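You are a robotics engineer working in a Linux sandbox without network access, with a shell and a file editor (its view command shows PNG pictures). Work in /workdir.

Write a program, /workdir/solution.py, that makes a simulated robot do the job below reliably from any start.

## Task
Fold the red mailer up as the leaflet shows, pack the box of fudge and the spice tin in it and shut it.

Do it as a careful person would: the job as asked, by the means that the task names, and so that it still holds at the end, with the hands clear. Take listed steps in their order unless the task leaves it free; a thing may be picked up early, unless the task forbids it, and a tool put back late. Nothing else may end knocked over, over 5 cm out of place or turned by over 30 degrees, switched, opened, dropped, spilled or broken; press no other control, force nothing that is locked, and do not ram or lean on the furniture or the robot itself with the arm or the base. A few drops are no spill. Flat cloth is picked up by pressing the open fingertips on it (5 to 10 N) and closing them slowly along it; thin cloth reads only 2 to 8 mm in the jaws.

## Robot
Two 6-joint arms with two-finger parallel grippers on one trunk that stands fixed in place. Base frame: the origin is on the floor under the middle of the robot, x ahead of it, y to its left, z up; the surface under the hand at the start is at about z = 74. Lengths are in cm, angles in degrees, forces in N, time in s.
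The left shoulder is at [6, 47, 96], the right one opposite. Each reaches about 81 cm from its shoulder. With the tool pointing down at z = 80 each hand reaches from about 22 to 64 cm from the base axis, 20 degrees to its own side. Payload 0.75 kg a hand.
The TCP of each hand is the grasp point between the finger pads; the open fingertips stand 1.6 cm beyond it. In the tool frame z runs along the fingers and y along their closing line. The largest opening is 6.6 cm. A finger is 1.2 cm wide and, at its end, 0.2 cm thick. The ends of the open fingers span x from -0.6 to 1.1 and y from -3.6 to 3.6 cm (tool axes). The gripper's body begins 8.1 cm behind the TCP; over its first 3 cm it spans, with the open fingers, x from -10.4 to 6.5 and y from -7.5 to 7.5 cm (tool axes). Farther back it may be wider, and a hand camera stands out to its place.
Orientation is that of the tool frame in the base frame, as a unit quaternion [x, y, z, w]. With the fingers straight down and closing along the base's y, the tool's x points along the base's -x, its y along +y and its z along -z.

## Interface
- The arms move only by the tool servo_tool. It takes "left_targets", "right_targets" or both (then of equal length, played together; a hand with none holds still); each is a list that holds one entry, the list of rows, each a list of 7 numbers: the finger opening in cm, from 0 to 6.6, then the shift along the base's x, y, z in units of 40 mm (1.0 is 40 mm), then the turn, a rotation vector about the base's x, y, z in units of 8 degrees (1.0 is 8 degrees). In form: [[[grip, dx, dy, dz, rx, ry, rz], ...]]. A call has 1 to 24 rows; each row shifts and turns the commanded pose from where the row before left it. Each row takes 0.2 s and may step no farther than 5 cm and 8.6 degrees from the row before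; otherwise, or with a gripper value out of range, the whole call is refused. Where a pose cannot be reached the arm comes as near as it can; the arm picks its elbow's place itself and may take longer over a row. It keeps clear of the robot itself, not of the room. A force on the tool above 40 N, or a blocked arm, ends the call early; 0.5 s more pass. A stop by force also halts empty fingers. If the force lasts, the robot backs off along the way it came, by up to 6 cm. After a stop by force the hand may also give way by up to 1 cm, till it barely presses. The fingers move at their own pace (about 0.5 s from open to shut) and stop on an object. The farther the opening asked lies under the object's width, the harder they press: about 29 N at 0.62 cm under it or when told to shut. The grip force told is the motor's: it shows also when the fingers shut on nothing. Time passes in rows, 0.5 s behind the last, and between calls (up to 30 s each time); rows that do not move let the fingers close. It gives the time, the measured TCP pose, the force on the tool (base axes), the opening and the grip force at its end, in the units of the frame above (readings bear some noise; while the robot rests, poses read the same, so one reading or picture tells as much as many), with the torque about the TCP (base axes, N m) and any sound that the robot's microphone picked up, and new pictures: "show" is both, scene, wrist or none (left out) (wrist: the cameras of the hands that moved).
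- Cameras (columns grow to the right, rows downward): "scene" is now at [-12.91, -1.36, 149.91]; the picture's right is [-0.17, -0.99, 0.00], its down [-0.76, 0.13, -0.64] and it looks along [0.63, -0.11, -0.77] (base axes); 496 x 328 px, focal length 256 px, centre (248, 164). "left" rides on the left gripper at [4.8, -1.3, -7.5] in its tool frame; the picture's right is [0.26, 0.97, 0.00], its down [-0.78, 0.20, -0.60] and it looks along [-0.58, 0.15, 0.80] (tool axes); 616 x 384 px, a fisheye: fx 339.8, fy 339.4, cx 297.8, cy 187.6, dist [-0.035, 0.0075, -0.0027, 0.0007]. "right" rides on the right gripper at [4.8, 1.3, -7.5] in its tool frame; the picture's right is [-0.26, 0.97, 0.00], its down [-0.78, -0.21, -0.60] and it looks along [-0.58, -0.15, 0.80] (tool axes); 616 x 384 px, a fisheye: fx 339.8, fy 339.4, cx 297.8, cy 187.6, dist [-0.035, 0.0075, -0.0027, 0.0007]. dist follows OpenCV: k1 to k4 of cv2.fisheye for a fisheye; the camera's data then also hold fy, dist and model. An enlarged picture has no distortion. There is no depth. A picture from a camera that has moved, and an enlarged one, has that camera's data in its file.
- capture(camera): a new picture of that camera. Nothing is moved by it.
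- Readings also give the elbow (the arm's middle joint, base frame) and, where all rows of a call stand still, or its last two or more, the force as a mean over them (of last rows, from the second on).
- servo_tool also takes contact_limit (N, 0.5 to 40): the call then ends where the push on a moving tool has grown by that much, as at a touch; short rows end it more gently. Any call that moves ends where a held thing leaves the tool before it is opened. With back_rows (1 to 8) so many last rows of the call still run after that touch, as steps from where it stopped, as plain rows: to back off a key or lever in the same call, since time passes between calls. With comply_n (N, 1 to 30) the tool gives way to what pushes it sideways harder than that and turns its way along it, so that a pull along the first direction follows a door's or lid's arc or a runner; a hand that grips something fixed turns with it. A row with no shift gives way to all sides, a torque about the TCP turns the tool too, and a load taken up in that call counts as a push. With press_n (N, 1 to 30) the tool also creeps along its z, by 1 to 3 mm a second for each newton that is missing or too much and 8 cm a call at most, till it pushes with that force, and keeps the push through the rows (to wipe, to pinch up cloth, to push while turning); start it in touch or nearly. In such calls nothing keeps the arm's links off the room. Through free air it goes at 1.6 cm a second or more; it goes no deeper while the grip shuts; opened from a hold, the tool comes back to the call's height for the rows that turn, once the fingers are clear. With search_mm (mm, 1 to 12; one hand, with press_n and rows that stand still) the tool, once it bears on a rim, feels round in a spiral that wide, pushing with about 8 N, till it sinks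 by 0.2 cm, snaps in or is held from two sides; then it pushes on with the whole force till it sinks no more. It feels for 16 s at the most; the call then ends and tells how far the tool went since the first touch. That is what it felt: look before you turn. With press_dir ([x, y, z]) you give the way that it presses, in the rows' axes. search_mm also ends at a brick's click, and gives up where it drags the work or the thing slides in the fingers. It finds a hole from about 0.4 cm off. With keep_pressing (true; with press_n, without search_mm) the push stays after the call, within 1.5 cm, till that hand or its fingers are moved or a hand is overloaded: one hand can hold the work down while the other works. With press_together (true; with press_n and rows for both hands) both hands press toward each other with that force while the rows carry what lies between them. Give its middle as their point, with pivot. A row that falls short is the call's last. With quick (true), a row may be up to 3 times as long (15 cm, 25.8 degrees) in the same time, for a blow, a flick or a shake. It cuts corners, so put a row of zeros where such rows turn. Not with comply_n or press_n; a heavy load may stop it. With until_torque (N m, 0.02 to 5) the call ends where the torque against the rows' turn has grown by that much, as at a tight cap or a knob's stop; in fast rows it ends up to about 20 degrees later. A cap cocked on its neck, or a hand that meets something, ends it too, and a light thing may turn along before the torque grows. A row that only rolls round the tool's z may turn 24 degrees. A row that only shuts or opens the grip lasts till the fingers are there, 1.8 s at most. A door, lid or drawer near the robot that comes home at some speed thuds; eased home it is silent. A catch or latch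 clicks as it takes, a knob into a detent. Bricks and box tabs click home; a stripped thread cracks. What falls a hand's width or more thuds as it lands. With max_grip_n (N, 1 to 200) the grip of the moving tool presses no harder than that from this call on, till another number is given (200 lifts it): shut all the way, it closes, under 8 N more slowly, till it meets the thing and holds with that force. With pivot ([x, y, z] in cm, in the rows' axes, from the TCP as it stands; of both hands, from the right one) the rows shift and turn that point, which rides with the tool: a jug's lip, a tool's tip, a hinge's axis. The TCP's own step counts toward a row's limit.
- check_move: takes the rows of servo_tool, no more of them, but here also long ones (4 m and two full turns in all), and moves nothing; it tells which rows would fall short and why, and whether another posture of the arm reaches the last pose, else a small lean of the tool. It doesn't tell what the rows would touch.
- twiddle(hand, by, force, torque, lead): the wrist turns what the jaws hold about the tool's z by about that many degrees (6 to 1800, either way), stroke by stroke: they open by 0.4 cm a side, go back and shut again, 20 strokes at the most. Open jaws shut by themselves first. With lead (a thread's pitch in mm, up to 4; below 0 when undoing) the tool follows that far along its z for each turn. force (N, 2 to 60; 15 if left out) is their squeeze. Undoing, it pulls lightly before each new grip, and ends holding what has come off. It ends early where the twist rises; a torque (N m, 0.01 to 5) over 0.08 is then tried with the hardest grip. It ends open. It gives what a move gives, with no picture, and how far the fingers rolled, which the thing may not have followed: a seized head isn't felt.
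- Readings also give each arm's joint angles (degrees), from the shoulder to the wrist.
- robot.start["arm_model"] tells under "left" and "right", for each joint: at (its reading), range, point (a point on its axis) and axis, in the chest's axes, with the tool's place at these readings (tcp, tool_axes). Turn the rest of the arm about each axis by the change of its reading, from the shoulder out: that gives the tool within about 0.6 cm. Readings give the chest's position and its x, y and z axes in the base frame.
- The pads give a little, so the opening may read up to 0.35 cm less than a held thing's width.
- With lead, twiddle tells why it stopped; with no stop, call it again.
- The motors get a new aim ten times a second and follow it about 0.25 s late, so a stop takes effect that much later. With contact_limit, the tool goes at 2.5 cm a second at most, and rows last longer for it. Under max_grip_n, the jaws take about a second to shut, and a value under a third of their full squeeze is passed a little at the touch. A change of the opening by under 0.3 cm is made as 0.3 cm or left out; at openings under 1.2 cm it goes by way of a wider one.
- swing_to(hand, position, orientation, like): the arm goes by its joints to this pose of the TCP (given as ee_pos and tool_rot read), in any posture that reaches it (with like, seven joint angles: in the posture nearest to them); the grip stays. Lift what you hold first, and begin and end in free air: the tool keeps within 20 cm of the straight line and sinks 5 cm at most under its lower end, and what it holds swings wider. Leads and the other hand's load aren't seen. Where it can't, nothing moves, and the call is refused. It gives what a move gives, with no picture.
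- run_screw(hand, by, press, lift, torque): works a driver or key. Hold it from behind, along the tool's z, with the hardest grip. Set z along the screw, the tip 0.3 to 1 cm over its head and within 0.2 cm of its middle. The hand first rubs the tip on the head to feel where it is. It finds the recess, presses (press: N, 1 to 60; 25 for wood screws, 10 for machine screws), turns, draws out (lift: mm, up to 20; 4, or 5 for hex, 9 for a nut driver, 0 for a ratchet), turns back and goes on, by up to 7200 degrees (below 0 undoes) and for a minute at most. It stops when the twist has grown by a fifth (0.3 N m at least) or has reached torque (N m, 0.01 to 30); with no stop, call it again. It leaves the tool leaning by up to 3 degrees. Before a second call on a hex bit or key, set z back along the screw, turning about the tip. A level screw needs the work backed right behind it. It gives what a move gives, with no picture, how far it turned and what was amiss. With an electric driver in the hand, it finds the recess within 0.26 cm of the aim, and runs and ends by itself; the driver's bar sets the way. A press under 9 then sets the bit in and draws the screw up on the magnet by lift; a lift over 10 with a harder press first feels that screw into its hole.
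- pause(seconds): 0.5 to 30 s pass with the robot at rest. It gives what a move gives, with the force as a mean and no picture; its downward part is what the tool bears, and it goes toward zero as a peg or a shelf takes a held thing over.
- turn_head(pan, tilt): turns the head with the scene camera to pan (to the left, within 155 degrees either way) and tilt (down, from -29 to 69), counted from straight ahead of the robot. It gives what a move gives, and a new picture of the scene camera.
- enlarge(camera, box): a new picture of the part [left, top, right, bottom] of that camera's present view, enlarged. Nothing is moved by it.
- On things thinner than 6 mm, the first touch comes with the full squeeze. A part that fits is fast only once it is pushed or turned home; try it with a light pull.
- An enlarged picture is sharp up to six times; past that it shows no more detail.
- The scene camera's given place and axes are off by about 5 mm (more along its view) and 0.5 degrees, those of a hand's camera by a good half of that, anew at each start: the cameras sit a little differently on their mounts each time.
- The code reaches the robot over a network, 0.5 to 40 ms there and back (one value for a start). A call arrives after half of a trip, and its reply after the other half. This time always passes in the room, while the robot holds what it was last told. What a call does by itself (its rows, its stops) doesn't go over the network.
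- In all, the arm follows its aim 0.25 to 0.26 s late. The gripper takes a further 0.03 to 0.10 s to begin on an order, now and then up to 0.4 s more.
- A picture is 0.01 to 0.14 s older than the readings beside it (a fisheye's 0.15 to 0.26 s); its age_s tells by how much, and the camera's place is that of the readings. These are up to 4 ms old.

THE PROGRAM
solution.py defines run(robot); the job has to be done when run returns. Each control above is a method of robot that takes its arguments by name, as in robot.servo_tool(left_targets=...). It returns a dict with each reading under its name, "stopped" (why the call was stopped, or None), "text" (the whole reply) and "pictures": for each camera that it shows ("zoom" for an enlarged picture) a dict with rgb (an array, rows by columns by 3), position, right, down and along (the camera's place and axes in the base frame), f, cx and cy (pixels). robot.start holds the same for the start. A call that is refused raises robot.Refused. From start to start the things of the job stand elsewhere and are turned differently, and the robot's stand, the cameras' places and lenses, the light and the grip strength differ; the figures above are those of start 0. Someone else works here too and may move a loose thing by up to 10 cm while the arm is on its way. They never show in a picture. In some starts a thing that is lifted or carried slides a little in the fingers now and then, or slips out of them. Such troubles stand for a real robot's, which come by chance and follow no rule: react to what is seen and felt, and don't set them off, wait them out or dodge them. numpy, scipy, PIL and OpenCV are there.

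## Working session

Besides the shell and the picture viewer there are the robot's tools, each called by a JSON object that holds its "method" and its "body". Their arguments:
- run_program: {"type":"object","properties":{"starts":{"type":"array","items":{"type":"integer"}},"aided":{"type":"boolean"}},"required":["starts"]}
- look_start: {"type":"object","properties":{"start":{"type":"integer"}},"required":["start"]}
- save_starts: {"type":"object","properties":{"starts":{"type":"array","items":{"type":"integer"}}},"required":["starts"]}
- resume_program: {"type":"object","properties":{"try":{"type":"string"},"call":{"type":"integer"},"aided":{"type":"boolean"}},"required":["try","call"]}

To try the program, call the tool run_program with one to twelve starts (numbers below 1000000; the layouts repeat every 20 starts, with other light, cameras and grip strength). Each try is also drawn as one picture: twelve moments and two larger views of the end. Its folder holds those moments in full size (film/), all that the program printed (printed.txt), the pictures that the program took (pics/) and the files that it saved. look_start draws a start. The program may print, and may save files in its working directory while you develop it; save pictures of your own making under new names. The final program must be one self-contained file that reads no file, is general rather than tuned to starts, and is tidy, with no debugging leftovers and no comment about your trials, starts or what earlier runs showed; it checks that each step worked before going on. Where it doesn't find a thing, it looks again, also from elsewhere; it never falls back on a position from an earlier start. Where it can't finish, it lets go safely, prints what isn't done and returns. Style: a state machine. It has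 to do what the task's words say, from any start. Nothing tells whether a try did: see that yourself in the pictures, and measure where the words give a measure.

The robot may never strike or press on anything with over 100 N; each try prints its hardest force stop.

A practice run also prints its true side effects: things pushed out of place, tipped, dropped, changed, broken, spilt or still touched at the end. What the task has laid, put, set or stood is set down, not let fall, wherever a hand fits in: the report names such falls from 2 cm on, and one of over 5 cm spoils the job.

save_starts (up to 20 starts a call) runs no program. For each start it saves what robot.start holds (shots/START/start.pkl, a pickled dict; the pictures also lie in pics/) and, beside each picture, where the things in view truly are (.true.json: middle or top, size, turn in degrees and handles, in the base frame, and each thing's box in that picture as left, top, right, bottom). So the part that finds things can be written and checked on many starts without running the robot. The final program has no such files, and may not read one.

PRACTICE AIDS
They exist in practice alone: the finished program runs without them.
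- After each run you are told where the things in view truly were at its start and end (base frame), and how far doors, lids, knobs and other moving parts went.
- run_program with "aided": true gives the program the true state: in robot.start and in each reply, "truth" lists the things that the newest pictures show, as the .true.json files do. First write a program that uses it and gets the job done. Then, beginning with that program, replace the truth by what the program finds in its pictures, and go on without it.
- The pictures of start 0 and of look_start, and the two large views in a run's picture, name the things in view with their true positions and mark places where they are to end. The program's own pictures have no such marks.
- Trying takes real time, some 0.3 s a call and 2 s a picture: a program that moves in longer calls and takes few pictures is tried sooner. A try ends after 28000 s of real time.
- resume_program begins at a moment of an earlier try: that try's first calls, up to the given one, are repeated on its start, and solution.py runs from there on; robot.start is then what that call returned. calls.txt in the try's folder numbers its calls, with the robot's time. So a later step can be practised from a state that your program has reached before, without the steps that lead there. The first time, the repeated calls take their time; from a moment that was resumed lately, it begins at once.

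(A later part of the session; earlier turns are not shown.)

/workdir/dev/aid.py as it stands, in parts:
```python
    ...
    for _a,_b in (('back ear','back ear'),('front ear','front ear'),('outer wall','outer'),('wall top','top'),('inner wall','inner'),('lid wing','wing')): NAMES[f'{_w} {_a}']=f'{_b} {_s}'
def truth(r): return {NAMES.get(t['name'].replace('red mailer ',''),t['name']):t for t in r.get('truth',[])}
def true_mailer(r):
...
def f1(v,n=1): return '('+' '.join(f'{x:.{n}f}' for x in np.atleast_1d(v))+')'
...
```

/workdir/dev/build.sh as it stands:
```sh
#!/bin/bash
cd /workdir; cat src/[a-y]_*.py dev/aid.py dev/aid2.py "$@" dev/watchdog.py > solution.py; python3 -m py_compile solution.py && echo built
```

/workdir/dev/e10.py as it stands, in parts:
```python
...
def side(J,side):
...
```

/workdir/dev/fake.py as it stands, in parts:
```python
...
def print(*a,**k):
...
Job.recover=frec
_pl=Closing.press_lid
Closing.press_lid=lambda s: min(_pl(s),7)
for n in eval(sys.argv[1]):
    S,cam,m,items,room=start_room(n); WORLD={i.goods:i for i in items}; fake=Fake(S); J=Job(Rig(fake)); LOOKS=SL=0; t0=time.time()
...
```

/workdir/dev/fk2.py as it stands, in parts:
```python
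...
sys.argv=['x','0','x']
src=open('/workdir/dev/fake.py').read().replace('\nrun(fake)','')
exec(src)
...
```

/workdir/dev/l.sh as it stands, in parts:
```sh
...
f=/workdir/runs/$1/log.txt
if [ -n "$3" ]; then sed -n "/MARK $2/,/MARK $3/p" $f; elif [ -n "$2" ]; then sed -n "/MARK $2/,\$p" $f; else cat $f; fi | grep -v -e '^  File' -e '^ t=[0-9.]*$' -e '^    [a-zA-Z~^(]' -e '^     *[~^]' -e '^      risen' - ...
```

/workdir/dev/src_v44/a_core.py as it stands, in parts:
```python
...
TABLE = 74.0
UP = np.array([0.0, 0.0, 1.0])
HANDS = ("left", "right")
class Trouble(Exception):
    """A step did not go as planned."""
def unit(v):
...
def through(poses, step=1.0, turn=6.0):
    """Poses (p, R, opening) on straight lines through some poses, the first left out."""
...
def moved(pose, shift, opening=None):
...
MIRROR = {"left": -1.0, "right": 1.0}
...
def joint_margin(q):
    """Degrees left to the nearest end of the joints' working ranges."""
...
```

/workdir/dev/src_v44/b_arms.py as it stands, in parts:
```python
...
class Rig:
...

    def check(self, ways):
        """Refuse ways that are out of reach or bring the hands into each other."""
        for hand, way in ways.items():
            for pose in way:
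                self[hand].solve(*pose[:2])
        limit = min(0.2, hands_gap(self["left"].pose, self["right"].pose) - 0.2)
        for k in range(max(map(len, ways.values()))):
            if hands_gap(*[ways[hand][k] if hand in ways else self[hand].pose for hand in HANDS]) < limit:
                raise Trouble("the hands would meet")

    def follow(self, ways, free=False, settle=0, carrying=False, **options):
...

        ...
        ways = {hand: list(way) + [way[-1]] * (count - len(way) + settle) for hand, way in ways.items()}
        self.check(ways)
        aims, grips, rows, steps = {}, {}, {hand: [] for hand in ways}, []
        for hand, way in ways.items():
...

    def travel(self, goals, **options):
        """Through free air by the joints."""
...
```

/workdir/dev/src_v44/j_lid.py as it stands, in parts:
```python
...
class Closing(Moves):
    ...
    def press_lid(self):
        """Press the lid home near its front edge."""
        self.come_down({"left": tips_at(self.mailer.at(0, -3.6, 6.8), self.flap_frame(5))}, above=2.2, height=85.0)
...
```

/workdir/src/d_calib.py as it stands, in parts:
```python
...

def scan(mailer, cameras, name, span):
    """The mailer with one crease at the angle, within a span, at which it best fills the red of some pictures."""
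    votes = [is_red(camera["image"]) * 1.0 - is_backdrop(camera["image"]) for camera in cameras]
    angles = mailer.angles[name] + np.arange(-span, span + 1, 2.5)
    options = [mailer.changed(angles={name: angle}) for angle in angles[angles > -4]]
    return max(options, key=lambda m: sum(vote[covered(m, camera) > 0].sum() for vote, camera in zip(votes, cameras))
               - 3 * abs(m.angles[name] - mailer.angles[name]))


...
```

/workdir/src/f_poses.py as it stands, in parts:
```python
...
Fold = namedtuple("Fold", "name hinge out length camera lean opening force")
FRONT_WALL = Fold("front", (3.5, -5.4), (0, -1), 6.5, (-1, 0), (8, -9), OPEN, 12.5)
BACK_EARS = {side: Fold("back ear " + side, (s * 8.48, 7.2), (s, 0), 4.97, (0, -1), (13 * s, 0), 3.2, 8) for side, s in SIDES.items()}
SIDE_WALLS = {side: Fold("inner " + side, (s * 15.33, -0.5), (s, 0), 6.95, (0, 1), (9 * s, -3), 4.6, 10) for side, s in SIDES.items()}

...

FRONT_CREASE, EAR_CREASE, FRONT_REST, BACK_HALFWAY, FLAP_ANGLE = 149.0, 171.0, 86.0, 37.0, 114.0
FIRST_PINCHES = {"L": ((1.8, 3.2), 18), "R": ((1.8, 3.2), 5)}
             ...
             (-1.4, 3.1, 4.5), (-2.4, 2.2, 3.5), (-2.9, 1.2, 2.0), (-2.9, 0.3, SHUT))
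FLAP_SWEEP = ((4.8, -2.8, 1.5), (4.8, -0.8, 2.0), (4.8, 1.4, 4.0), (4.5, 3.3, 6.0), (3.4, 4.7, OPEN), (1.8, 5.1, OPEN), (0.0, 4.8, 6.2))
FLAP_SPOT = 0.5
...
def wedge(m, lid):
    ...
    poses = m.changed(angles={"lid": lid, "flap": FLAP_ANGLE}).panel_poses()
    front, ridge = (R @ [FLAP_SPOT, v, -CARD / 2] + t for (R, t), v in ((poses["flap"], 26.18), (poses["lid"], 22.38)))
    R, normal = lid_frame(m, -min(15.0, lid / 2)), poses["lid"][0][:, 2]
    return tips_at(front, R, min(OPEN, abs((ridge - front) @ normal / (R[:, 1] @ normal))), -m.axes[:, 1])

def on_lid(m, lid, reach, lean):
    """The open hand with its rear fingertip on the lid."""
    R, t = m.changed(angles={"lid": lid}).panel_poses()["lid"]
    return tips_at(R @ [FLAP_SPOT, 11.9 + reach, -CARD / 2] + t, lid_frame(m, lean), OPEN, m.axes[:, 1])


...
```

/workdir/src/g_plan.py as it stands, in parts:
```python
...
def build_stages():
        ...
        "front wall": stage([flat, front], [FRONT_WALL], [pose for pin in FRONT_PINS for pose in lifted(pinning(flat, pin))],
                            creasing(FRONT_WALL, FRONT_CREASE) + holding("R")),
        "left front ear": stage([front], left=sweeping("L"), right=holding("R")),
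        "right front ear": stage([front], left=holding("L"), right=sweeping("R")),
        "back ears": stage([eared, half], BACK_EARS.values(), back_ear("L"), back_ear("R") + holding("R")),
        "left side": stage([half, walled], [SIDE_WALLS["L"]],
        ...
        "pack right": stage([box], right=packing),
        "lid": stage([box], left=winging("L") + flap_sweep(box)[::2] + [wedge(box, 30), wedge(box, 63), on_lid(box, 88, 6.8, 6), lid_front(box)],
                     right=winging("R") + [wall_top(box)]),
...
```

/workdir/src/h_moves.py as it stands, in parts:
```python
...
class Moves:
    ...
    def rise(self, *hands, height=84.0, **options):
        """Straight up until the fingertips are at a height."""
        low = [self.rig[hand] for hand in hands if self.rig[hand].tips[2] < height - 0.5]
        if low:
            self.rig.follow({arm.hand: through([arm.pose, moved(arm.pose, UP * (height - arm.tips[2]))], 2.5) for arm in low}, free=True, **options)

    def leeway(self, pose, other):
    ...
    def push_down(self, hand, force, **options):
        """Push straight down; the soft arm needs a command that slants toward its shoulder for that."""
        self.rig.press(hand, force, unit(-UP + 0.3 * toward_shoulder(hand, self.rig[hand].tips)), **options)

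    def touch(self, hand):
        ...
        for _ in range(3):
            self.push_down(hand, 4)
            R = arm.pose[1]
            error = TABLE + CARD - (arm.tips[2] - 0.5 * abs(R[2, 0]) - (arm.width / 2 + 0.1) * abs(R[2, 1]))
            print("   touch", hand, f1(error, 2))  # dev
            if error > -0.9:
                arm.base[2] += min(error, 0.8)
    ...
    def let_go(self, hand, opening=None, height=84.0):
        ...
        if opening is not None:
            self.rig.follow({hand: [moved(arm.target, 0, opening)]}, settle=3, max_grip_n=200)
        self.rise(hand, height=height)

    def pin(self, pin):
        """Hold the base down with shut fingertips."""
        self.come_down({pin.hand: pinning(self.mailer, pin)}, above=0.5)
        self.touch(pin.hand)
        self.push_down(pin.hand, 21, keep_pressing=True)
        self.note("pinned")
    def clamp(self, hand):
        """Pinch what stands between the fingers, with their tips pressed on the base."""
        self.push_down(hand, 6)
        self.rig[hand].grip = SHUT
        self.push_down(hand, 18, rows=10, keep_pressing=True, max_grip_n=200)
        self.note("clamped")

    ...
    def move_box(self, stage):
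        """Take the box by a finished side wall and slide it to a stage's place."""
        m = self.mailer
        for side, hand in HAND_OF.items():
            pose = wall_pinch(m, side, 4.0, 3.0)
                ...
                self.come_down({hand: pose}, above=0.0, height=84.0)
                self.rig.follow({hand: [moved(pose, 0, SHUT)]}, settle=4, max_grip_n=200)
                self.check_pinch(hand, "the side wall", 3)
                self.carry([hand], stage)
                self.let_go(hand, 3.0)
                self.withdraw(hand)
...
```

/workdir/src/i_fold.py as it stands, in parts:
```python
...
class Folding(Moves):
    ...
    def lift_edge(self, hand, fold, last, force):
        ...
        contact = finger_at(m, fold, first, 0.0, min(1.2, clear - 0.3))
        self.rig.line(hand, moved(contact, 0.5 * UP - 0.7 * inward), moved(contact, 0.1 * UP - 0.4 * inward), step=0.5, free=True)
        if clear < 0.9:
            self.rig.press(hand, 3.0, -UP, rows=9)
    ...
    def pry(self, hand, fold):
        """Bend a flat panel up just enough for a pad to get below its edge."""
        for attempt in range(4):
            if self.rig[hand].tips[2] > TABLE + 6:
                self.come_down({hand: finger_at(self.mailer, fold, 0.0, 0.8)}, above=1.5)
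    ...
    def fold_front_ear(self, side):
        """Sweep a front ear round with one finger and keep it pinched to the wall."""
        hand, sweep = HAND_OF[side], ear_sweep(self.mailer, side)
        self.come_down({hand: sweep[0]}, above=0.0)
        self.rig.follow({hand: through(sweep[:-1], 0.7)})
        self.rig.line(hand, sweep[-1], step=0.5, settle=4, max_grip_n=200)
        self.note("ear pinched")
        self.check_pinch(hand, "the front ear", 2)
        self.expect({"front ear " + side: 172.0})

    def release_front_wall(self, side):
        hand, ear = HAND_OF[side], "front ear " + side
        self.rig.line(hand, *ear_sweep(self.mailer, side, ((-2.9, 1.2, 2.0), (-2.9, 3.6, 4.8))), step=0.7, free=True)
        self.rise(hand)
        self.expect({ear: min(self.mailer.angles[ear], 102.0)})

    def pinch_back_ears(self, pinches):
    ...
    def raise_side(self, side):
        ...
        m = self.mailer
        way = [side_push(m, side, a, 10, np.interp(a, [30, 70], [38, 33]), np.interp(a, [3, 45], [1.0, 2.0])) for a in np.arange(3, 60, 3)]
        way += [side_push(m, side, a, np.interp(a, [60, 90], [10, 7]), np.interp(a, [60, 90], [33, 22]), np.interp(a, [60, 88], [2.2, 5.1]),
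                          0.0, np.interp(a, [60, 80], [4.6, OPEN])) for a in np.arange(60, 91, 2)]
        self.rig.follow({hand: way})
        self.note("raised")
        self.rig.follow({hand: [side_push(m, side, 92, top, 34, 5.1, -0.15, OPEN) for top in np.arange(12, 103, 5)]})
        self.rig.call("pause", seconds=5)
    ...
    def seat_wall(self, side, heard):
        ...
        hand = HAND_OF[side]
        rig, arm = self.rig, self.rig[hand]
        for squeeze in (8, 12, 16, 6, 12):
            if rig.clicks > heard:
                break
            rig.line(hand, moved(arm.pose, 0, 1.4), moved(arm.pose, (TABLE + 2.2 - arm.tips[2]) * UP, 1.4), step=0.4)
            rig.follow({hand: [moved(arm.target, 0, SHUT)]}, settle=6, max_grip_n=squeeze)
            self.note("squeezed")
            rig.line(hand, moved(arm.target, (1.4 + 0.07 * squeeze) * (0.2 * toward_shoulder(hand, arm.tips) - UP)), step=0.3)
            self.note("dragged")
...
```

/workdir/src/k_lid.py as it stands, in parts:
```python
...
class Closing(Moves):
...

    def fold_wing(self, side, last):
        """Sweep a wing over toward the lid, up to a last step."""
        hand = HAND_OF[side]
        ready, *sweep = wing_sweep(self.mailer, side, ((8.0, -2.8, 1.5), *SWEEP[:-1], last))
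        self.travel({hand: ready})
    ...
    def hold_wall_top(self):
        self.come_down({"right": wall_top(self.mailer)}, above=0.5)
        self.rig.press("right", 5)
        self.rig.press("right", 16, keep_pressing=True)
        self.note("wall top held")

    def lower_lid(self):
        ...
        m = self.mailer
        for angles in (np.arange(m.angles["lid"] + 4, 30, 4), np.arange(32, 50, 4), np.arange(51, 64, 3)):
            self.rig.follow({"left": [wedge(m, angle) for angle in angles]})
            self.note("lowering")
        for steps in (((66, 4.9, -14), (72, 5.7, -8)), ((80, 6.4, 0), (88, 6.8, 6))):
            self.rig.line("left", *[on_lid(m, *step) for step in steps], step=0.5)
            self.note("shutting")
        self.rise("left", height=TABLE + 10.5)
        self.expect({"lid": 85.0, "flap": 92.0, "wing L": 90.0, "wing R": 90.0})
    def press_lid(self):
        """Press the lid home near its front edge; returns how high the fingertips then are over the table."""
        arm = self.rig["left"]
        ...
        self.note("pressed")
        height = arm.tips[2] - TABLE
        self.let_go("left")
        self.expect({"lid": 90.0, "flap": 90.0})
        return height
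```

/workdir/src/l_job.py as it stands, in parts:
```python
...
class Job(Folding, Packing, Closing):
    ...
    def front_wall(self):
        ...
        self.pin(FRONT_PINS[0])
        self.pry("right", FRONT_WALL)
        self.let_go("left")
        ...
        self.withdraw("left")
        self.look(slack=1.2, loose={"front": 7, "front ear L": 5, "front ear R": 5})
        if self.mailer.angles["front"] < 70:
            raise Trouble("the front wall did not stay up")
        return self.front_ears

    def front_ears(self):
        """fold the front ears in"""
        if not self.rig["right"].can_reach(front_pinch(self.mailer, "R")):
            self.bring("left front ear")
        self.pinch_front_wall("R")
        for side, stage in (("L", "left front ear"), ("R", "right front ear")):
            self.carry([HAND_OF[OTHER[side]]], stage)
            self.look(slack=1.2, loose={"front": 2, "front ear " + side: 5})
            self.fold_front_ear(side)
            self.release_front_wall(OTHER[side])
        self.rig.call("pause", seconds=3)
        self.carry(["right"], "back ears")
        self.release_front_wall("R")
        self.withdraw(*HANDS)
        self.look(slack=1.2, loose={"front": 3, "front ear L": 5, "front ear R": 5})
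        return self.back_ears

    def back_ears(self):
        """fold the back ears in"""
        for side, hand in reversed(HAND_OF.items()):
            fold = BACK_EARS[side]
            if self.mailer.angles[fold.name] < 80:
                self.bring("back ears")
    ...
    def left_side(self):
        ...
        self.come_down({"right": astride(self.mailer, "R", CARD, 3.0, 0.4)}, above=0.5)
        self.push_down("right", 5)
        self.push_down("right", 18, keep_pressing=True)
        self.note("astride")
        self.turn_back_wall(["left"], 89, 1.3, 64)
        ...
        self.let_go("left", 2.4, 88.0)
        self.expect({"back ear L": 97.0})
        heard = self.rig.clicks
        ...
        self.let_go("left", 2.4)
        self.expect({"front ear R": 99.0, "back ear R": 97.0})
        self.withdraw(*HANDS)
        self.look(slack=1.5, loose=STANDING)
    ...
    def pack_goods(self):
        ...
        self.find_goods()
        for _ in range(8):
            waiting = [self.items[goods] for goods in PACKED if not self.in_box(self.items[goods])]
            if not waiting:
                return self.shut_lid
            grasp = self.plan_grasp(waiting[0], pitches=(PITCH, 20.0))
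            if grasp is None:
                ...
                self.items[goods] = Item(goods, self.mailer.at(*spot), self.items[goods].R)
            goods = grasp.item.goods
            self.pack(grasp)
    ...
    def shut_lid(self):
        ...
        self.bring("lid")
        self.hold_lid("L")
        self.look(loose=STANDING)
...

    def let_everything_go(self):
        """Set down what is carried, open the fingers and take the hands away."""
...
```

```bash
cd /workdir && python3 - <<'EOF'
import re
def sub(f,a,b,n=1):
    s=open(f).read(); assert s.count(a)>=1,(f,a); open(f,'w').write(s.replace(a,b) if n==0 else s.replace(a,b,n))
# poses
f='src/f_poses.py'
sub(f,'''FRONT_WALL = Fold("front", (3.5, -5.4), (0, -1), 6.5, (-1, 0), (8, -9), OPEN, 12.5)
''','''FRONT_WALL = Fold("front", (3.5, -5.4), (0, -1), 6.5, (-1, 0), (8, -9), OPEN, 12.5)
FRONT_EDGE = FRONT_WALL._replace(lean=(1, -11))
''')
sub(f,'149.0, 171.0, 86.0','149.0, 162.0, 86.0')
sub(f,'''    front, ridge = (R @ [FLAP_SPOT, v, -CARD / 2] + t for (R, t), v in ((poses["flap"], 26.18), (poses["lid"], 22.38)))
    R, normal = lid_frame(m, -min(15.0, lid / 2)), poses["lid"][0][:, 2]''','''    front, ridge = (R @ [FLAP_SPOT, v, -CARD / 2] + t for (R, t), v in ((poses["flap"], 25.9), (poses["lid"], 22.38)))
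    R, normal = lid_frame(m, -min(26.0, lid / 2)), poses["lid"][0][:, 2]''')
sub(f,'''def on_lid(m, lid, reach, lean):
    """The open hand with its rear fingertip on the lid."""
    R, t = m.changed(angles={"lid": lid}).panel_poses()["lid"]
    return tips_at(R @ [FLAP_SPOT, 11.9 + reach, -CARD / 2] + t, lid_frame(m, lean), OPEN, m.axes[:, 1])
''','''def on_lid(m, lid, reach, lean, opening=OPEN):
    """The open hand with its rear fingertip on the lid."""
    R, t = m.changed(angles={"lid": lid}).panel_poses()["lid"]
    return tips_at(R @ [FLAP_SPOT, 11.9 + reach, -CARD / 2] + t, lid_frame(m, lean), opening, m.axes[:, 1])


def side_view(m):
    """The left hand's camera sees the box from its side."""
    return tips_at(m.at(-20.0, 0.0, 9.0), frame(m, (-12, 0), (0, 1), (-1, 0)), OPEN)
''')
f='src/g_plan.py'
sub(f,'creasing(FRONT_WALL, FRONT_CREASE) + holding("R"))','prying(FRONT_EDGE) + creasing(FRONT_WALL, FRONT_CREASE) + holding("R"))')
sub(f,'''"left front ear": stage([front], left=sweeping("L"), right=holding("R")),''','''"left front ear": stage([front], left=sweeping("L") + holding("L"), right=holding("R")),''')
sub(f,'''back_ear("L"), back_ear("R") + holding("R")),''','''back_ear("L") + holding("L"), back_ear("R")),''')
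sub(f,'wedge(box, 63)','wedge(box, 70)')
# moves
f='src/h_moves.py'
sub(f,'''        """Straight up until the fingertips are at a height."""
        low = [self.rig[hand] for hand in hands if self.rig[hand].tips[2] < height - 0.5]
        if low:
            self.rig.follow({arm.hand: through([arm.pose, moved(arm.pose, UP * (height - arm.tips[2]))], 2.5) for arm in low}, free=True, **options)
''','''        """Up until the fingertips are at a height: straight, or slanting as little as the other hand and the arms' reach allow."""
        low = [self.rig[hand] for hand in hands if self.rig[hand].tips[2] < height - 0.5]
        for ahead, aside in ((0, 0), (0, 0.15), (0.2, 0.15), (0, 0.4), (0.4, 0.4), (0, 0.8)) if low else ():
            ways = {arm.hand: through([arm.pose, moved(arm.pose, (height - arm.tips[2]) * np.array([ahead, -aside * MIRROR[arm.hand], 1.0]))], 2.5) for arm in low}
            if not self.rig.hindrance(ways):
                self.rig.follow(ways, free=True, **options)
                return
        if low:
            raise Trouble("found no way up for the hands")
''')
sub(f,'''        self.rig.press(hand, force, unit(-UP + 0.3 * toward_shoulder(hand, self.rig[hand].tips)), **options)
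''','''        return self.rig.press(hand, force, unit(-UP + 0.3 * toward_shoulder(hand, self.rig[hand].tips)), **options)

    def hold_down(self, hand, force):
        """From a light touch, build up a push that lasts."""
        for _ in range(3):
            if not (self.push_down(hand, force / 2, rows=4) or self.push_down(hand, force, keep_pressing=True)):
                return
        raise Trouble(f"the {hand} hand could not hold the mailer down")
''')
sub(f,'self.push_down(pin.hand, 21, keep_pressing=True)','self.hold_down(pin.hand, 21)')
sub(f,'''        self.push_down(hand, 6)
        self.rig[hand].grip = SHUT
        self.push_down(hand, 18, rows=10, keep_pressing=True, max_grip_n=200)
''','''        self.push_down(hand, 4)
        self.rig[hand].grip = SHUT
        self.push_down(hand, 5, rows=8, max_grip_n=200)
        self.hold_down(hand, 18)
''')
f='src/b_arms.py'
sub(f,'''    def check(self, ways):
        """Refuse ways that are out of reach or bring the hands into each other."""
        for hand, way in ways.items():
            for pose in way:
                self[hand].solve(*pose[:2])
        limit = min(0.2, hands_gap(self["left"].pose, self["right"].pose) - 0.2)
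        for k in range(max(map(len, ways.values()))):
            if hands_gap(*[ways[hand][k] if hand in ways else self[hand].pose for hand in HANDS]) < limit:
                raise Trouble("the hands would meet")
''','''    def hindrance(self, ways):
        """Why the hands cannot follow some ways, or None."""
        for hand, way in ways.items():
            if min(joint_margin(self[hand].joints(*pose[:2])) for pose in way) < -2:
                return f"a way is out of the {hand} hand's reach"
        limit = min(0.2, hands_gap(self["left"].pose, self["right"].pose) - 0.2)
        for k in range(max(map(len, ways.values()))):
            if hands_gap(*[ways[hand][min(k, len(ways[hand]) - 1)] if hand in ways else self[hand].pose for hand in HANDS]) < limit:
                return "the hands would meet"
        return None
''')
sub(f,'''        self.check(ways)
''','''        if self.hindrance(ways):
            raise Trouble(self.hindrance(ways))
''')
sub(f,'''    def travel(self, goals, **options):''','''    def insist(self, hand, pose, lead):
        """Lead a loaded hand farther until it truly is at a pose; returns by how much its command then leads."""
        for _ in range(3):
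            lag = pose[0] - self[hand].pose[0]
            if np.linalg.norm(lag) < 0.15 or np.linalg.norm(lead) > 1.2:
                break
            lead = lead + 0.8 * lag
            self.follow({hand: [moved(pose, lead)]}, settle=1)
        return lead

    def travel(self, goals, **options):''')
# folding
f='src/i_fold.py'
sub(f,'''        self.rig.line(hand, moved(contact, 0.5 * UP - 0.7 * inward), moved(contact, 0.1 * UP - 0.4 * inward), step=0.5, free=True)
''','''        self.rig.line(hand, moved(contact, 0.5 * UP - 0.9 * inward), moved(contact, 0.1 * UP - 0.7 * inward), step=0.5, free=True)
''')
sub(f,'''        for attempt in range(4):
            if self.rig[hand].tips[2] > TABLE + 6:''','''        for attempt in range(7):
            if self.rig[hand].tips[2] > TABLE + 6:''')
sub(f,'''        """Sweep a front ear round with one finger and keep it pinched to the wall."""
        hand, sweep = HAND_OF[side], ear_sweep(self.mailer, side)
        self.come_down({hand: sweep[0]}, above=0.0)
        self.rig.follow({hand: through(sweep[:-1], 0.7)})
        self.rig.line(hand, sweep[-1], step=0.5, settle=4, max_grip_n=200)
        self.note("ear pinched")
        self.check_pinch(hand, "the front ear", 2)
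        self.expect({"front ear " + side: 172.0})

    def release_front_wall(self, side):
        hand, ear = HAND_OF[side], "front ear " + side
        self.rig.line(hand, *ear_sweep(self.mailer, side, ((-2.9, 1.2, 2.0), (-2.9, 3.6, 4.8))), step=0.7, free=True)
        self.rise(hand)
        self.expect({ear: min(self.mailer.angles[ear], 102.0)})
''','''        """Sweep a front ear round with one finger, pinch it to the wall for a moment and let it come back upright."""
        hand, sweep = HAND_OF[side], ear_sweep(self.mailer, side)
        self.come_down({hand: sweep[0]}, above=0.0)
        self.rig.follow({hand: through(sweep[:-1], 0.7)})
        self.rig.line(hand, sweep[-1], step=0.5, settle=1, max_grip_n=200)
        self.note("ear pinched")
        self.check_pinch(hand, "the front ear", 2)
        self.rig.line(hand, *sweep[-2:3:-1], step=1.0, free=True)
        self.rise(hand)
        self.expect({"front ear " + side: 94.0})
        self.note("ear left")

    def release_front_wall(self, side):
        hand = HAND_OF[side]
        self.rig.line(hand, *front_pinch(self.mailer, side)[1::-1], step=0.7, free=True)
        self.rise(hand)
''')
sub(f,'''        way = [side_push(m, side, a, 10, np.interp(a, [30, 70], [38, 33]), np.interp(a, [3, 45], [1.0, 2.0])) for a in np.arange(3, 60, 3)]
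        way += [side_push(m, side, a, np.interp(a, [60, 90], [10, 7]), np.interp(a, [60, 90], [33, 22]), np.interp(a, [60, 88], [2.2, 5.1]),
                          0.0, np.interp(a, [60, 80], [4.6, OPEN])) for a in np.arange(60, 91, 2)]
        self.rig.follow({hand: way})
        self.note("raised")
''','''        self.rig.follow({hand: [side_push(m, side, a, 10, 35, np.interp(a, [3, 45], [1.0, 1.5]), 0.0, np.interp(a, [50, 80], [4.6, OPEN]))
                                for a in np.arange(3, 88, 3)]})
        self.note("upright")
        steps = ((78, 7, 26, 1.5), (68, 4, 19, 1.5), (66, 4, 18, 3.3), (66, 4, 18, 5.1), (78, 5, 19, 5.1), (90, 7, 22, 5.1))
        self.rig.line(hand, *[side_push(m, side, *step, 0.0, OPEN) for step in steps], step=0.5)
        self.note("raised")
''')
sub(f,'''        for squeeze in (8, 12, 16, 6, 12):
            if rig.clicks > heard:
                break
            rig.line(hand, moved(arm.pose, 0, 1.4), moved(arm.pose, (TABLE + 2.2 - arm.tips[2]) * UP, 1.4), step=0.4)
''','''        for squeeze, height in ((9, 2.4), (12, 2.8), (16, 3.4), (7, 3.4), (12, 3.8), (16, 4.2), (16, 4.2)):
            if rig.clicks > heard:
                break
            loose = arm.width + 0.5
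            rig.line(hand, moved(arm.pose, 0, loose), moved(arm.pose, (TABLE + height - arm.tips[2]) * UP, loose), step=0.4)
''')
sub(f,'(1.4 + 0.07 * squeeze) * (0.2','(height - 0.4) * (0.2')
sub(f,'''        rig, arm = self.rig, self.rig[hand]
        for squeeze''','''        rig, arm = self.rig, self.rig[hand]
        for squeeze''')
# lid
f='src/k_lid.py'
sub(f,'''        for angles in (np.arange(m.angles["lid"] + 4, 30, 4), np.arange(32, 50, 4), np.arange(51, 64, 3)):
            self.rig.follow({"left": [wedge(m, angle) for angle in angles]})
            self.note("lowering")
        for steps in (((66, 4.9, -14), (72, 5.7, -8)), ((80, 6.4, 0), (88, 6.8, 6))):
            self.rig.line("left", *[on_lid(m, *step) for step in steps], step=0.5)
            self.note("shutting")
''','''        for angles in (range(4, 49, 4), range(51, 61, 3), range(62, 71, 2)):
            self.rig.follow({"left": [moved(wedge(m, angle), lead) for angle in angles]}, settle=1)
            lead = self.rig.insist("left", wedge(m, angles[-1]), lead)
            print("   lead", f1(lead, 2))  # dev
            self.note("lowering")
        if np.linalg.norm(wedge(m, 70)[0] - self.rig["left"].pose[0]) > 0.8:
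            raise Trouble("something keeps the lid from going down")
        for steps in (((70, 5.7, -15, 5.2), (73, 6.0, -8)), ((80, 6.4, 0), (88, 6.8, 6))):
            self.rig.line("left", *[moved(on_lid(m, *step), lead * UP) for step in steps], step=0.5)
            self.note("shutting")
''')
sub(f,'''        m = self.mailer
        for angles''','''        m, lead = self.mailer, np.zeros(3)
        for angles''')
sub(f,'''        """Press the lid home near its front edge; returns how high the fingertips then are over the table."""''','''        """Press the lid home near its front edge."""''')
sub(f,'''        height = arm.tips[2] - TABLE
        self.let_go("left")
        self.expect({"lid": 90.0, "flap": 90.0})
        return height
''','''        self.let_go("left")
        self.expect({"lid": 90.0, "flap": 90.0})

    def see_lid(self):
        """Find the lid's and the flap's angle in a view from the side."""
        self.rise("left", height=88.0)
        self.travel({"left": side_view(self.mailer)})
        options = [self.mailer.changed(angles={"lid": lid, "flap": flap}) for lid in range(90, 0, -3) for flap in ((92, 55) if lid < 70 else (92,))]
        self.mailer = best_match(options, [self.eyes.hand("left")])
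        self.note(f"lid seen {self.mailer.angles['lid']} {self.mailer.angles['flap']}")
''')
f='src/d_calib.py'
sub(f,'''def scan(mailer, cameras, name, span):
    """The mailer with one crease at the angle, within a span, at which it best fills the red of some pictures."""
    votes = [is_red(camera["image"]) * 1.0 - is_backdrop(camera["image"]) for camera in cameras]
    angles = mailer.angles[name] + np.arange(-span, span + 1, 2.5)
    options = [mailer.changed(angles={name: angle}) for angle in angles[angles > -4]]
    return max(options, key=lambda m: sum(vote[covered(m, camera) > 0].sum() for vote, camera in zip(votes, cameras))
               - 3 * abs(m.angles[name] - mailer.angles[name]))
''','''def best_match(options, cameras, cost=lambda m: 0):
    """The one of some mailers that best fills the red of some pictures."""
    votes = [is_red(camera["image"]) * 1.0 - is_backdrop(camera["image"]) for camera in cameras]
    return max(options, key=lambda m: sum(vote[covered(m, camera) > 0].sum() for vote, camera in zip(votes, cameras)) - cost(m))


def scan(mailer, cameras, name, span):
    """The mailer with one crease at its best angle within a span."""
    angles = mailer.angles[name] + np.arange(-span, span + 1, 2.5)
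    return best_match([mailer.changed(angles={name: angle}) for angle in angles[angles > -4]], cameras,
                      lambda m: 3 * abs(m.angles[name] - mailer.angles[name]))
''')
# job
f='src/l_job.py'
sub(f,'self.pry("right", FRONT_WALL)','self.pry("right", FRONT_EDGE)')
sub(f,'''        self.look(slack=1.2, loose={"front": 7, "front ear L": 5, "front ear R": 5})
        if self.mailer.angles["front"] < 70:
            raise Trouble("the front wall did not stay up")
''','''        self.look(slack=1.2, loose={"front": 12, "front ear L": 5, "front ear R": 5})
        if self.mailer.angles["front"] < 60:
            raise Trouble("the front wall did not stay up")
        self.expect({"front": FRONT_REST})
''')
s=open(f).read(); a=s.index('        if not self.rig["right"].can_reach(front_pinch'); b=s.index('        return self.back_ears')
s=s[:a]+'''        if not self.rig["right"].can_reach(front_pinch(self.mailer, "R")):
            self.bring("left front ear")
        self.pinch_front_wall("R")
        self.carry(["right"], "left front ear")
        self.look(slack=1.2)
        self.fold_front_ear("L")
        self.look(loose={"front ear L": 10})
        self.pinch_front_wall("L")
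        self.release_front_wall("R")
        self.carry(["left"], "right front ear")
        self.look(slack=1.2)
        self.fold_front_ear("R")
        self.carry(["left"], "back ears")
        self.release_front_wall("L")
        self.withdraw(*HANDS)
        self.look(slack=1.2, loose={"front ear L": 5, "front ear R": 10})
        if min(self.mailer.angles["front ear " + side] for side in SIDES) < 75:
            raise Trouble("a front ear did not stay in")
'''+s[b:]
s=s.replace('''        self.push_down("right", 5)
        self.push_down("right", 18, keep_pressing=True)
''','''        self.push_down("right", 4)
        self.hold_down("right", 18)
''').replace('"back ear L": 97.0','"back ear L": 93.0').replace('''        self.expect({"front ear R": 99.0, "back ear R": 97.0})
''','').replace('if self.mailer.angles[fold.name] < 80:','if self.mailer.angles[fold.name] < 75:')
a=s.index('        self.hold_lid("L")'); b=s.index('    def let_everything_go')
s=s[:a]+'''        self.expect({"back": 90.0, "lid": 0.0})
        self.hold_lid("L")
        self.look()
        self.fold_wing("R")
        self.leave_lid("L", (-1.8, 2.0, 4.0), (8.0, 2.0, 4.0))
        self.look()
        self.fold_wing("L")
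        self.leave_lid("L", *LEAVING)
        self.look()
        self.fold_flap()
        self.leave_lid("R", *LEAVING)
        self.look()
        self.hold_wall_top()
        self.lower_lid()
        self.let_go("right")
        self.withdraw("right")
        return self.press_home

    def press_home(self):
        """press the lid home"""
        self.look(slack=1.2)
        self.press_lid()
        self.see_lid()
        self.withdraw(*HANDS)
        if self.mailer.angles["lid"] < 84:
            raise Trouble("the lid did not stay down")
        return None

'''+s[b:]
a=s.index('            grasp = self.plan_grasp(waiting[0]'); b=s.index('            goods = grasp.item.goods')
s=s[:a]+'''            ready = [hand for hand in HANDS if self.plan.suits("pack " + hand, self.mailer)]
            grasp = self.plan_grasp(waiting[0], ready, (PITCH, 20.0)) or self.plan_grasp(waiting[0], HANDS, (PITCH, 20.0))
            if grasp is None:
                self.shift(waiting[0], Distances(grown(footprint(self.mailer.corners()), 6.0)))
                continue
            if grasp.hand not in ready:
                inside = {goods: self.mailer.axes.T @ (item.p - self.mailer.at(0, 0)) for goods, item in self.items.items() if self.in_box(item)}
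                self.bring("pack " + grasp.hand)
                self.items.update({goods: Item(goods, self.mailer.at(*spot), self.items[goods].R) for goods, spot in inside.items()})
                continue
'''+s[b:]
s=s.replace('for _ in range(8):\n            waiting','for _ in range(12):\n            waiting')
open(f,'w').write(s)
f='src/k_lid.py'
sub(f,'''    def fold_wing(self, side, last):
        """Sweep a wing over toward the lid, up to a last step."""''','''    def fold_wing(self, side):
        """Sweep a wing over and pinch it to the lid."""''')
sub(f,'*SWEEP[:-1], last))','*SWEEP))')
sub(f,'''settle=4, max_grip_n=200)
        self.expect({"wing " + side: 170.0})
        self.note("wing pinched")
''','''settle=3, max_grip_n=200)
        self.note("wing pinched")
        self.check_pinch(hand, "the wing", 2)
        self.expect({"wing " + side: 170.0})
''')
sub(f,'''        self.rig.press("right", 5)
        self.rig.press("right", 16, keep_pressing=True)
''','''        self.rig.press("right", 4)
        self.rig.press("right", 15, keep_pressing=True)
''')
sub('src/f_poses.py','FLAP_SWEEP = ','LEAVING = (*SWEEP[8:3:-1], (7.0, 3.0, 5.0))\nFLAP_SWEEP = ')
sub('dev/fake.py','''_pl=Closing.press_lid
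Closing.press_lid=lambda s: min(_pl(s),7)
''','''Eyes.hand=lambda s,h: None
best_match=lambda o,c: o[0]
''')
sub('dev/aid.py',"r.get('truth',[])","(r or {}).get('truth',[])")
EOF
python3 dev/fake.py "[13]" v 2>&1 | cut -c1-200 | grep -v -e "pinned" -e "table" -e "set down" -e gripped | sed -e "s/'//g" -e 's/ room 9//' -e 's/ plat 9//' -e 's/ ([-0-9. ]*)$//' | cut -c1-150
```

```text
== layout 13
   sliding t 24 gap 9 joint 8 
   lifted t 47 gap 3.2 plat 3.2 joint 19 
   lifted t 61 gap 6.5 plat 3.5 joint 14 
   creased t 96 gap 1.9 plat 6.4 joint 11 
   wall pinched t 108 gap 1.9 plat 8.0 joint 11 {r:front: -0.1, r:front ear R: 0.1}
   carried t 115 gap 9 plat 2.9 joint 10 {r:front: -0.9, r:front ear R: 0.1}
   ear pinched t 124 gap 2.8 plat 2.8 joint 10 {l:front ear L: -0.5, l:front: -0.4}
   ear left t 128 gap 2.8 plat 2.9 joint 10 {l:front: -0.4, l:front ear L: 0.1}
   wall pinched t 133 gap 2.8 plat 2.9 joint 10 {l:front ear L: -0.1, l:front: -0.1}
   carried t 138 gap 2.8 plat 2.9 joint 10 {r:front: -0.1, r:front ear R: 0.1, l:front: -0.9, l:front ear L: 0.1}
   ear pinched t 147 gap 2.8 plat 2.8 joint 10 {r:front ear R: -0.5, r:front: -0.4}
   ear left t 150 gap 2.8 plat 2.9 joint 18 {r:front: -0.4, r:front ear R: 0.1}
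   carried t 152 gap 9 plat 2.9 joint 18 {l:front: -0.9, l:front ear L: -0.7}
   lifted t 174 gap 7.2 joint 22 
   lifted t 178 gap 6.3 joint 21 
   creased t 186 gap 1.9 joint 9 
   lifted t 212 gap 7.2 joint 18 
   lifted t 216 gap 6.3 joint 18 
   creased t 224 gap 1.9 joint 18 
   ears pinched t 249 gap 0.8 joint 7 {l:back ear L: -0.4, r:back ear R: -0.4}
   back wall t 252 gap 2.0 plat 6.5 joint 9 {l:back ear L: -0.1, r:back ear R: -0.1}
   carried t 255 gap 2.0 plat 6.5 joint 21 {l:back ear L: -0.6, r:back ear R: -0.7}
   ears pinched t 264 gap 2.0 plat 6.5 joint 11 {l:back ear L: -0.1}
   astride t 281 gap 2.4 plat 4.7 joint 12 {r:back ear R: -0.1}
   back wall t 285 gap 1.6 plat 3.3 joint 12 {l:back ear L: -0.1, l:front ear L: 0.2}
   clamped t 295 gap 1.6 plat 3.3 joint 18 {r:front ear R: -0.5, r:back ear R: -0.1}
   lifted t 305 gap 2.0 plat 3.3 joint 14 {l:back ear L: -0.1, l:front ear L: 0.2}
   lifted t 310 gap 9 plat 3.6 joint 14 
   upright t 317 gap 0.7 plat 3.9 joint 19 
   raised t 324 gap 0.7 plat 4.8 joint 19 
   top folded t 333 gap 0.7 plat 4.3 joint 19 {l:front ear L: 0.4}
   side raised t 337 gap 1.0 plat 4.3 joint 19 {l:front ear L: 0.4}
   down t 350 gap 0.8 plat 3.5 joint 12 {l:inner L: -1.3, l:outer L: -0.0, l:top L: 0.0}
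   rolled t 357 gap 0.8 plat 3.4 joint 19 {l:outer L: 0.0, l:top L: 0.0, l:inner L: -1.3, l:back ear L: 0.1, l:front ear L: 0.1}
   squeezed t 361 gap 2.3 plat 3.4 joint 19 {l:back ear L: -0.1, l:front ear L: -0.4, l:outer L: -0.6, l:top L: -0.6, l:inner L: -1.2}
   dragged t 363 gap 2.3 plat 3.1 joint 19 {l:back ear L: -0.3, l:front ear L: -0.8, l:outer L: -0.6, l:top L: -0.6, l:inner L: -1.3}
   clamped t 398 gap 2.6 plat 3.1 joint 19 {r:back ear R: -0.1, r:front ear R: -0.1, l:back ear L: -0.2, l:front ear L: -0.6, l:outer L: -0.5, l:top L
   lifted t 411 gap 9 plat 3.4 joint 20 
   lifted t 417 gap 9 plat 3.4 joint 20 
   upright t 424 gap 0.6 plat 3.4 joint 24 
   raised t 430 gap 0.6 plat 3.4 joint 29 
   top folded t 440 gap 0.7 plat 3.4 joint 26 {r:front ear R: 0.4}
   side raised t 443 gap 1.0 plat 3.4 joint 26 {r:front ear R: 0.4}
   down t 456 gap 0.8 plat 3.4 joint 17 {r:inner R: -1.3, r:outer R: -0.0, r:top R: 0.0}
   rolled t 463 gap 0.8 plat 3.4 joint 17 {r:outer R: 0.0, r:top R: 0.0, r:inner R: -1.3, r:back ear R: 0.1, r:front ear R: 0.1}
   squeezed t 470 gap 2.3 plat 3.4 joint 20 {l:back ear L: -0.1, l:front ear L: -0.1, l:outer L: -0.5, l:top L: -0.5, l:inner L: -0.5, r:back ear R: -
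   dragged t 472 gap 5.2 plat 4.4 joint 20 {r:back ear R: -0.3, r:front ear R: -0.8, r:outer R: -0.6, r:top R: -0.6, r:inner R: -1.3}
   carried t 500 gap 2.6 plat 3.9 joint 20 {r:back ear R: -0.2, r:front ear R: -0.6, r:outer R: -0.3, r:top R: -1.0, r:inner R: -1.0, l:back ear L: 0.
   packed t 548 gap 9 plat 4.1 joint 15 
   shift spice tin right 27.0 (59.1 -10.1 75.0) to (56.0 -17.0 75.0) (61.0) for right
   transferred t 582 gap 9 room 8.9 joint 18 
   packed t 619 gap 9 plat 4.2 joint 14 
   carried t 645 gap 9 plat 3.9 joint 21 {l:back ear L: -0.4, l:front ear L: -0.2, l:outer L: -0.7, l:top L: -0.6, l:inner L: -0.6, l:wing L: -0.7, l:
   lid held t 669 gap 9 plat 5.3 joint 26 {l:back ear L: 0.1, l:front ear L: -0.1, l:outer L: -0.5, l:top L: -0.5, l:inner L: -0.5, l:lid: -0.1, l:win
   wing pinched t 685 gap 9 plat 8.9 joint 15 {r:wing R: -0.4, r:lid: -0.4}
   lid left t 688 gap 9 joint 18 {l:lid: -0.1, l:wing L: -0.1}
   wing pinched t 696 gap 9 room 8.5 joint 18 {l:wing L: -0.4, l:lid: -0.4}
   lid left t 699 gap 9 joint 18 {l:lid: -0.4, l:wing L: -0.4}
Trouble at fold the wings and the flap in and shut the lid: a way is out of the left hands reach.
   at shut_lid > fold_flap > line > follow
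   t 707 calls 308 pics 47 slides 1 cpu 18
```

```bash
cd /workdir && ls && ls src dev runs | head -150 && wc -l src/*.py
```

```text
__pycache__
dev
geo0.py
pics
runs
shots
solution.py
src
start0
dev:
aid.py
aid2.py
build.sh
cal1.py
cal2.py
cal3.py
cal4.py
e0.py
e1.py
e10.py
e11.py
e12.py
e13.py
e14.py
e15.py
e16.py
e2.py
e20.py
e3.py
e4.py
e5.py
e6.py
e7.py
e8.py
e9.py
fake.py
feas.py
feas2.py
feas3.py
fit1.py
fit2.py
fit3.py
fk.sh
fk2.py
gr.py
kin.py
l.sh
lib0.py
log.sh
model.py
mont.py
off.py
old
plat.pkl
rect.py
src_v44
state
t_plan.py
t_room.py
t_sight.py
t_terms.py
top.py
top2.py
views.py
watchdog.py

runs:
002_start10
003_start17
004_start13
005_start18
006_start18
007_start18
008_start13
008_start18
008_start5
009_start18
009_start38
009_start53
010_start18
010_start38
010_start58
010_start78
011_start0
011_start14
011_start5
012_start0
012_start13
013_start13
014_start13
015_start0
015_start13
016_start0
016_start13
016_start20
016_start33
017_start13
017_start20
018_start13
018_start20
019_start13
019_start20
020_start13
020_start20
021_start13
021_start20
022_start13
022_start20
023_start20
024_start20
025_start13
025_start20
026_start20
027_start13
027_start20
028_start13
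028_start20
029_start20
030_start13
031_start13
032_start20
033_start20
034_start20
035_start20
036_start33
036_start40
036_start58
037_start58
038_start58
039_start58
040_start58
041_start58
042_start58
043_start58
044_start58
045_start20
045_start32
045_start33
045_start38

src:
a_core.py
b_arms.py
c_model.py
d_calib.py
d_sight.py
e_eyes.py
f_poses.py
g_plan.py
h_moves.py
i_fold.py
j_pack.py
k_lid.py
l_job.py
   217 src/a_core.py
   238 src/b_arms.py
   136 src/c_model.py
   220 src/d_calib.py
   208 src/d_sight.py
    80 src/e_eyes.py
   208 src/f_poses.py
   158 src/g_plan.py
   229 src/h_moves.py
   201 src/i_fold.py
   229 src/j_pack.py
    86 src/k_lid.py
   246 src/l_job.py
  2456 total
```

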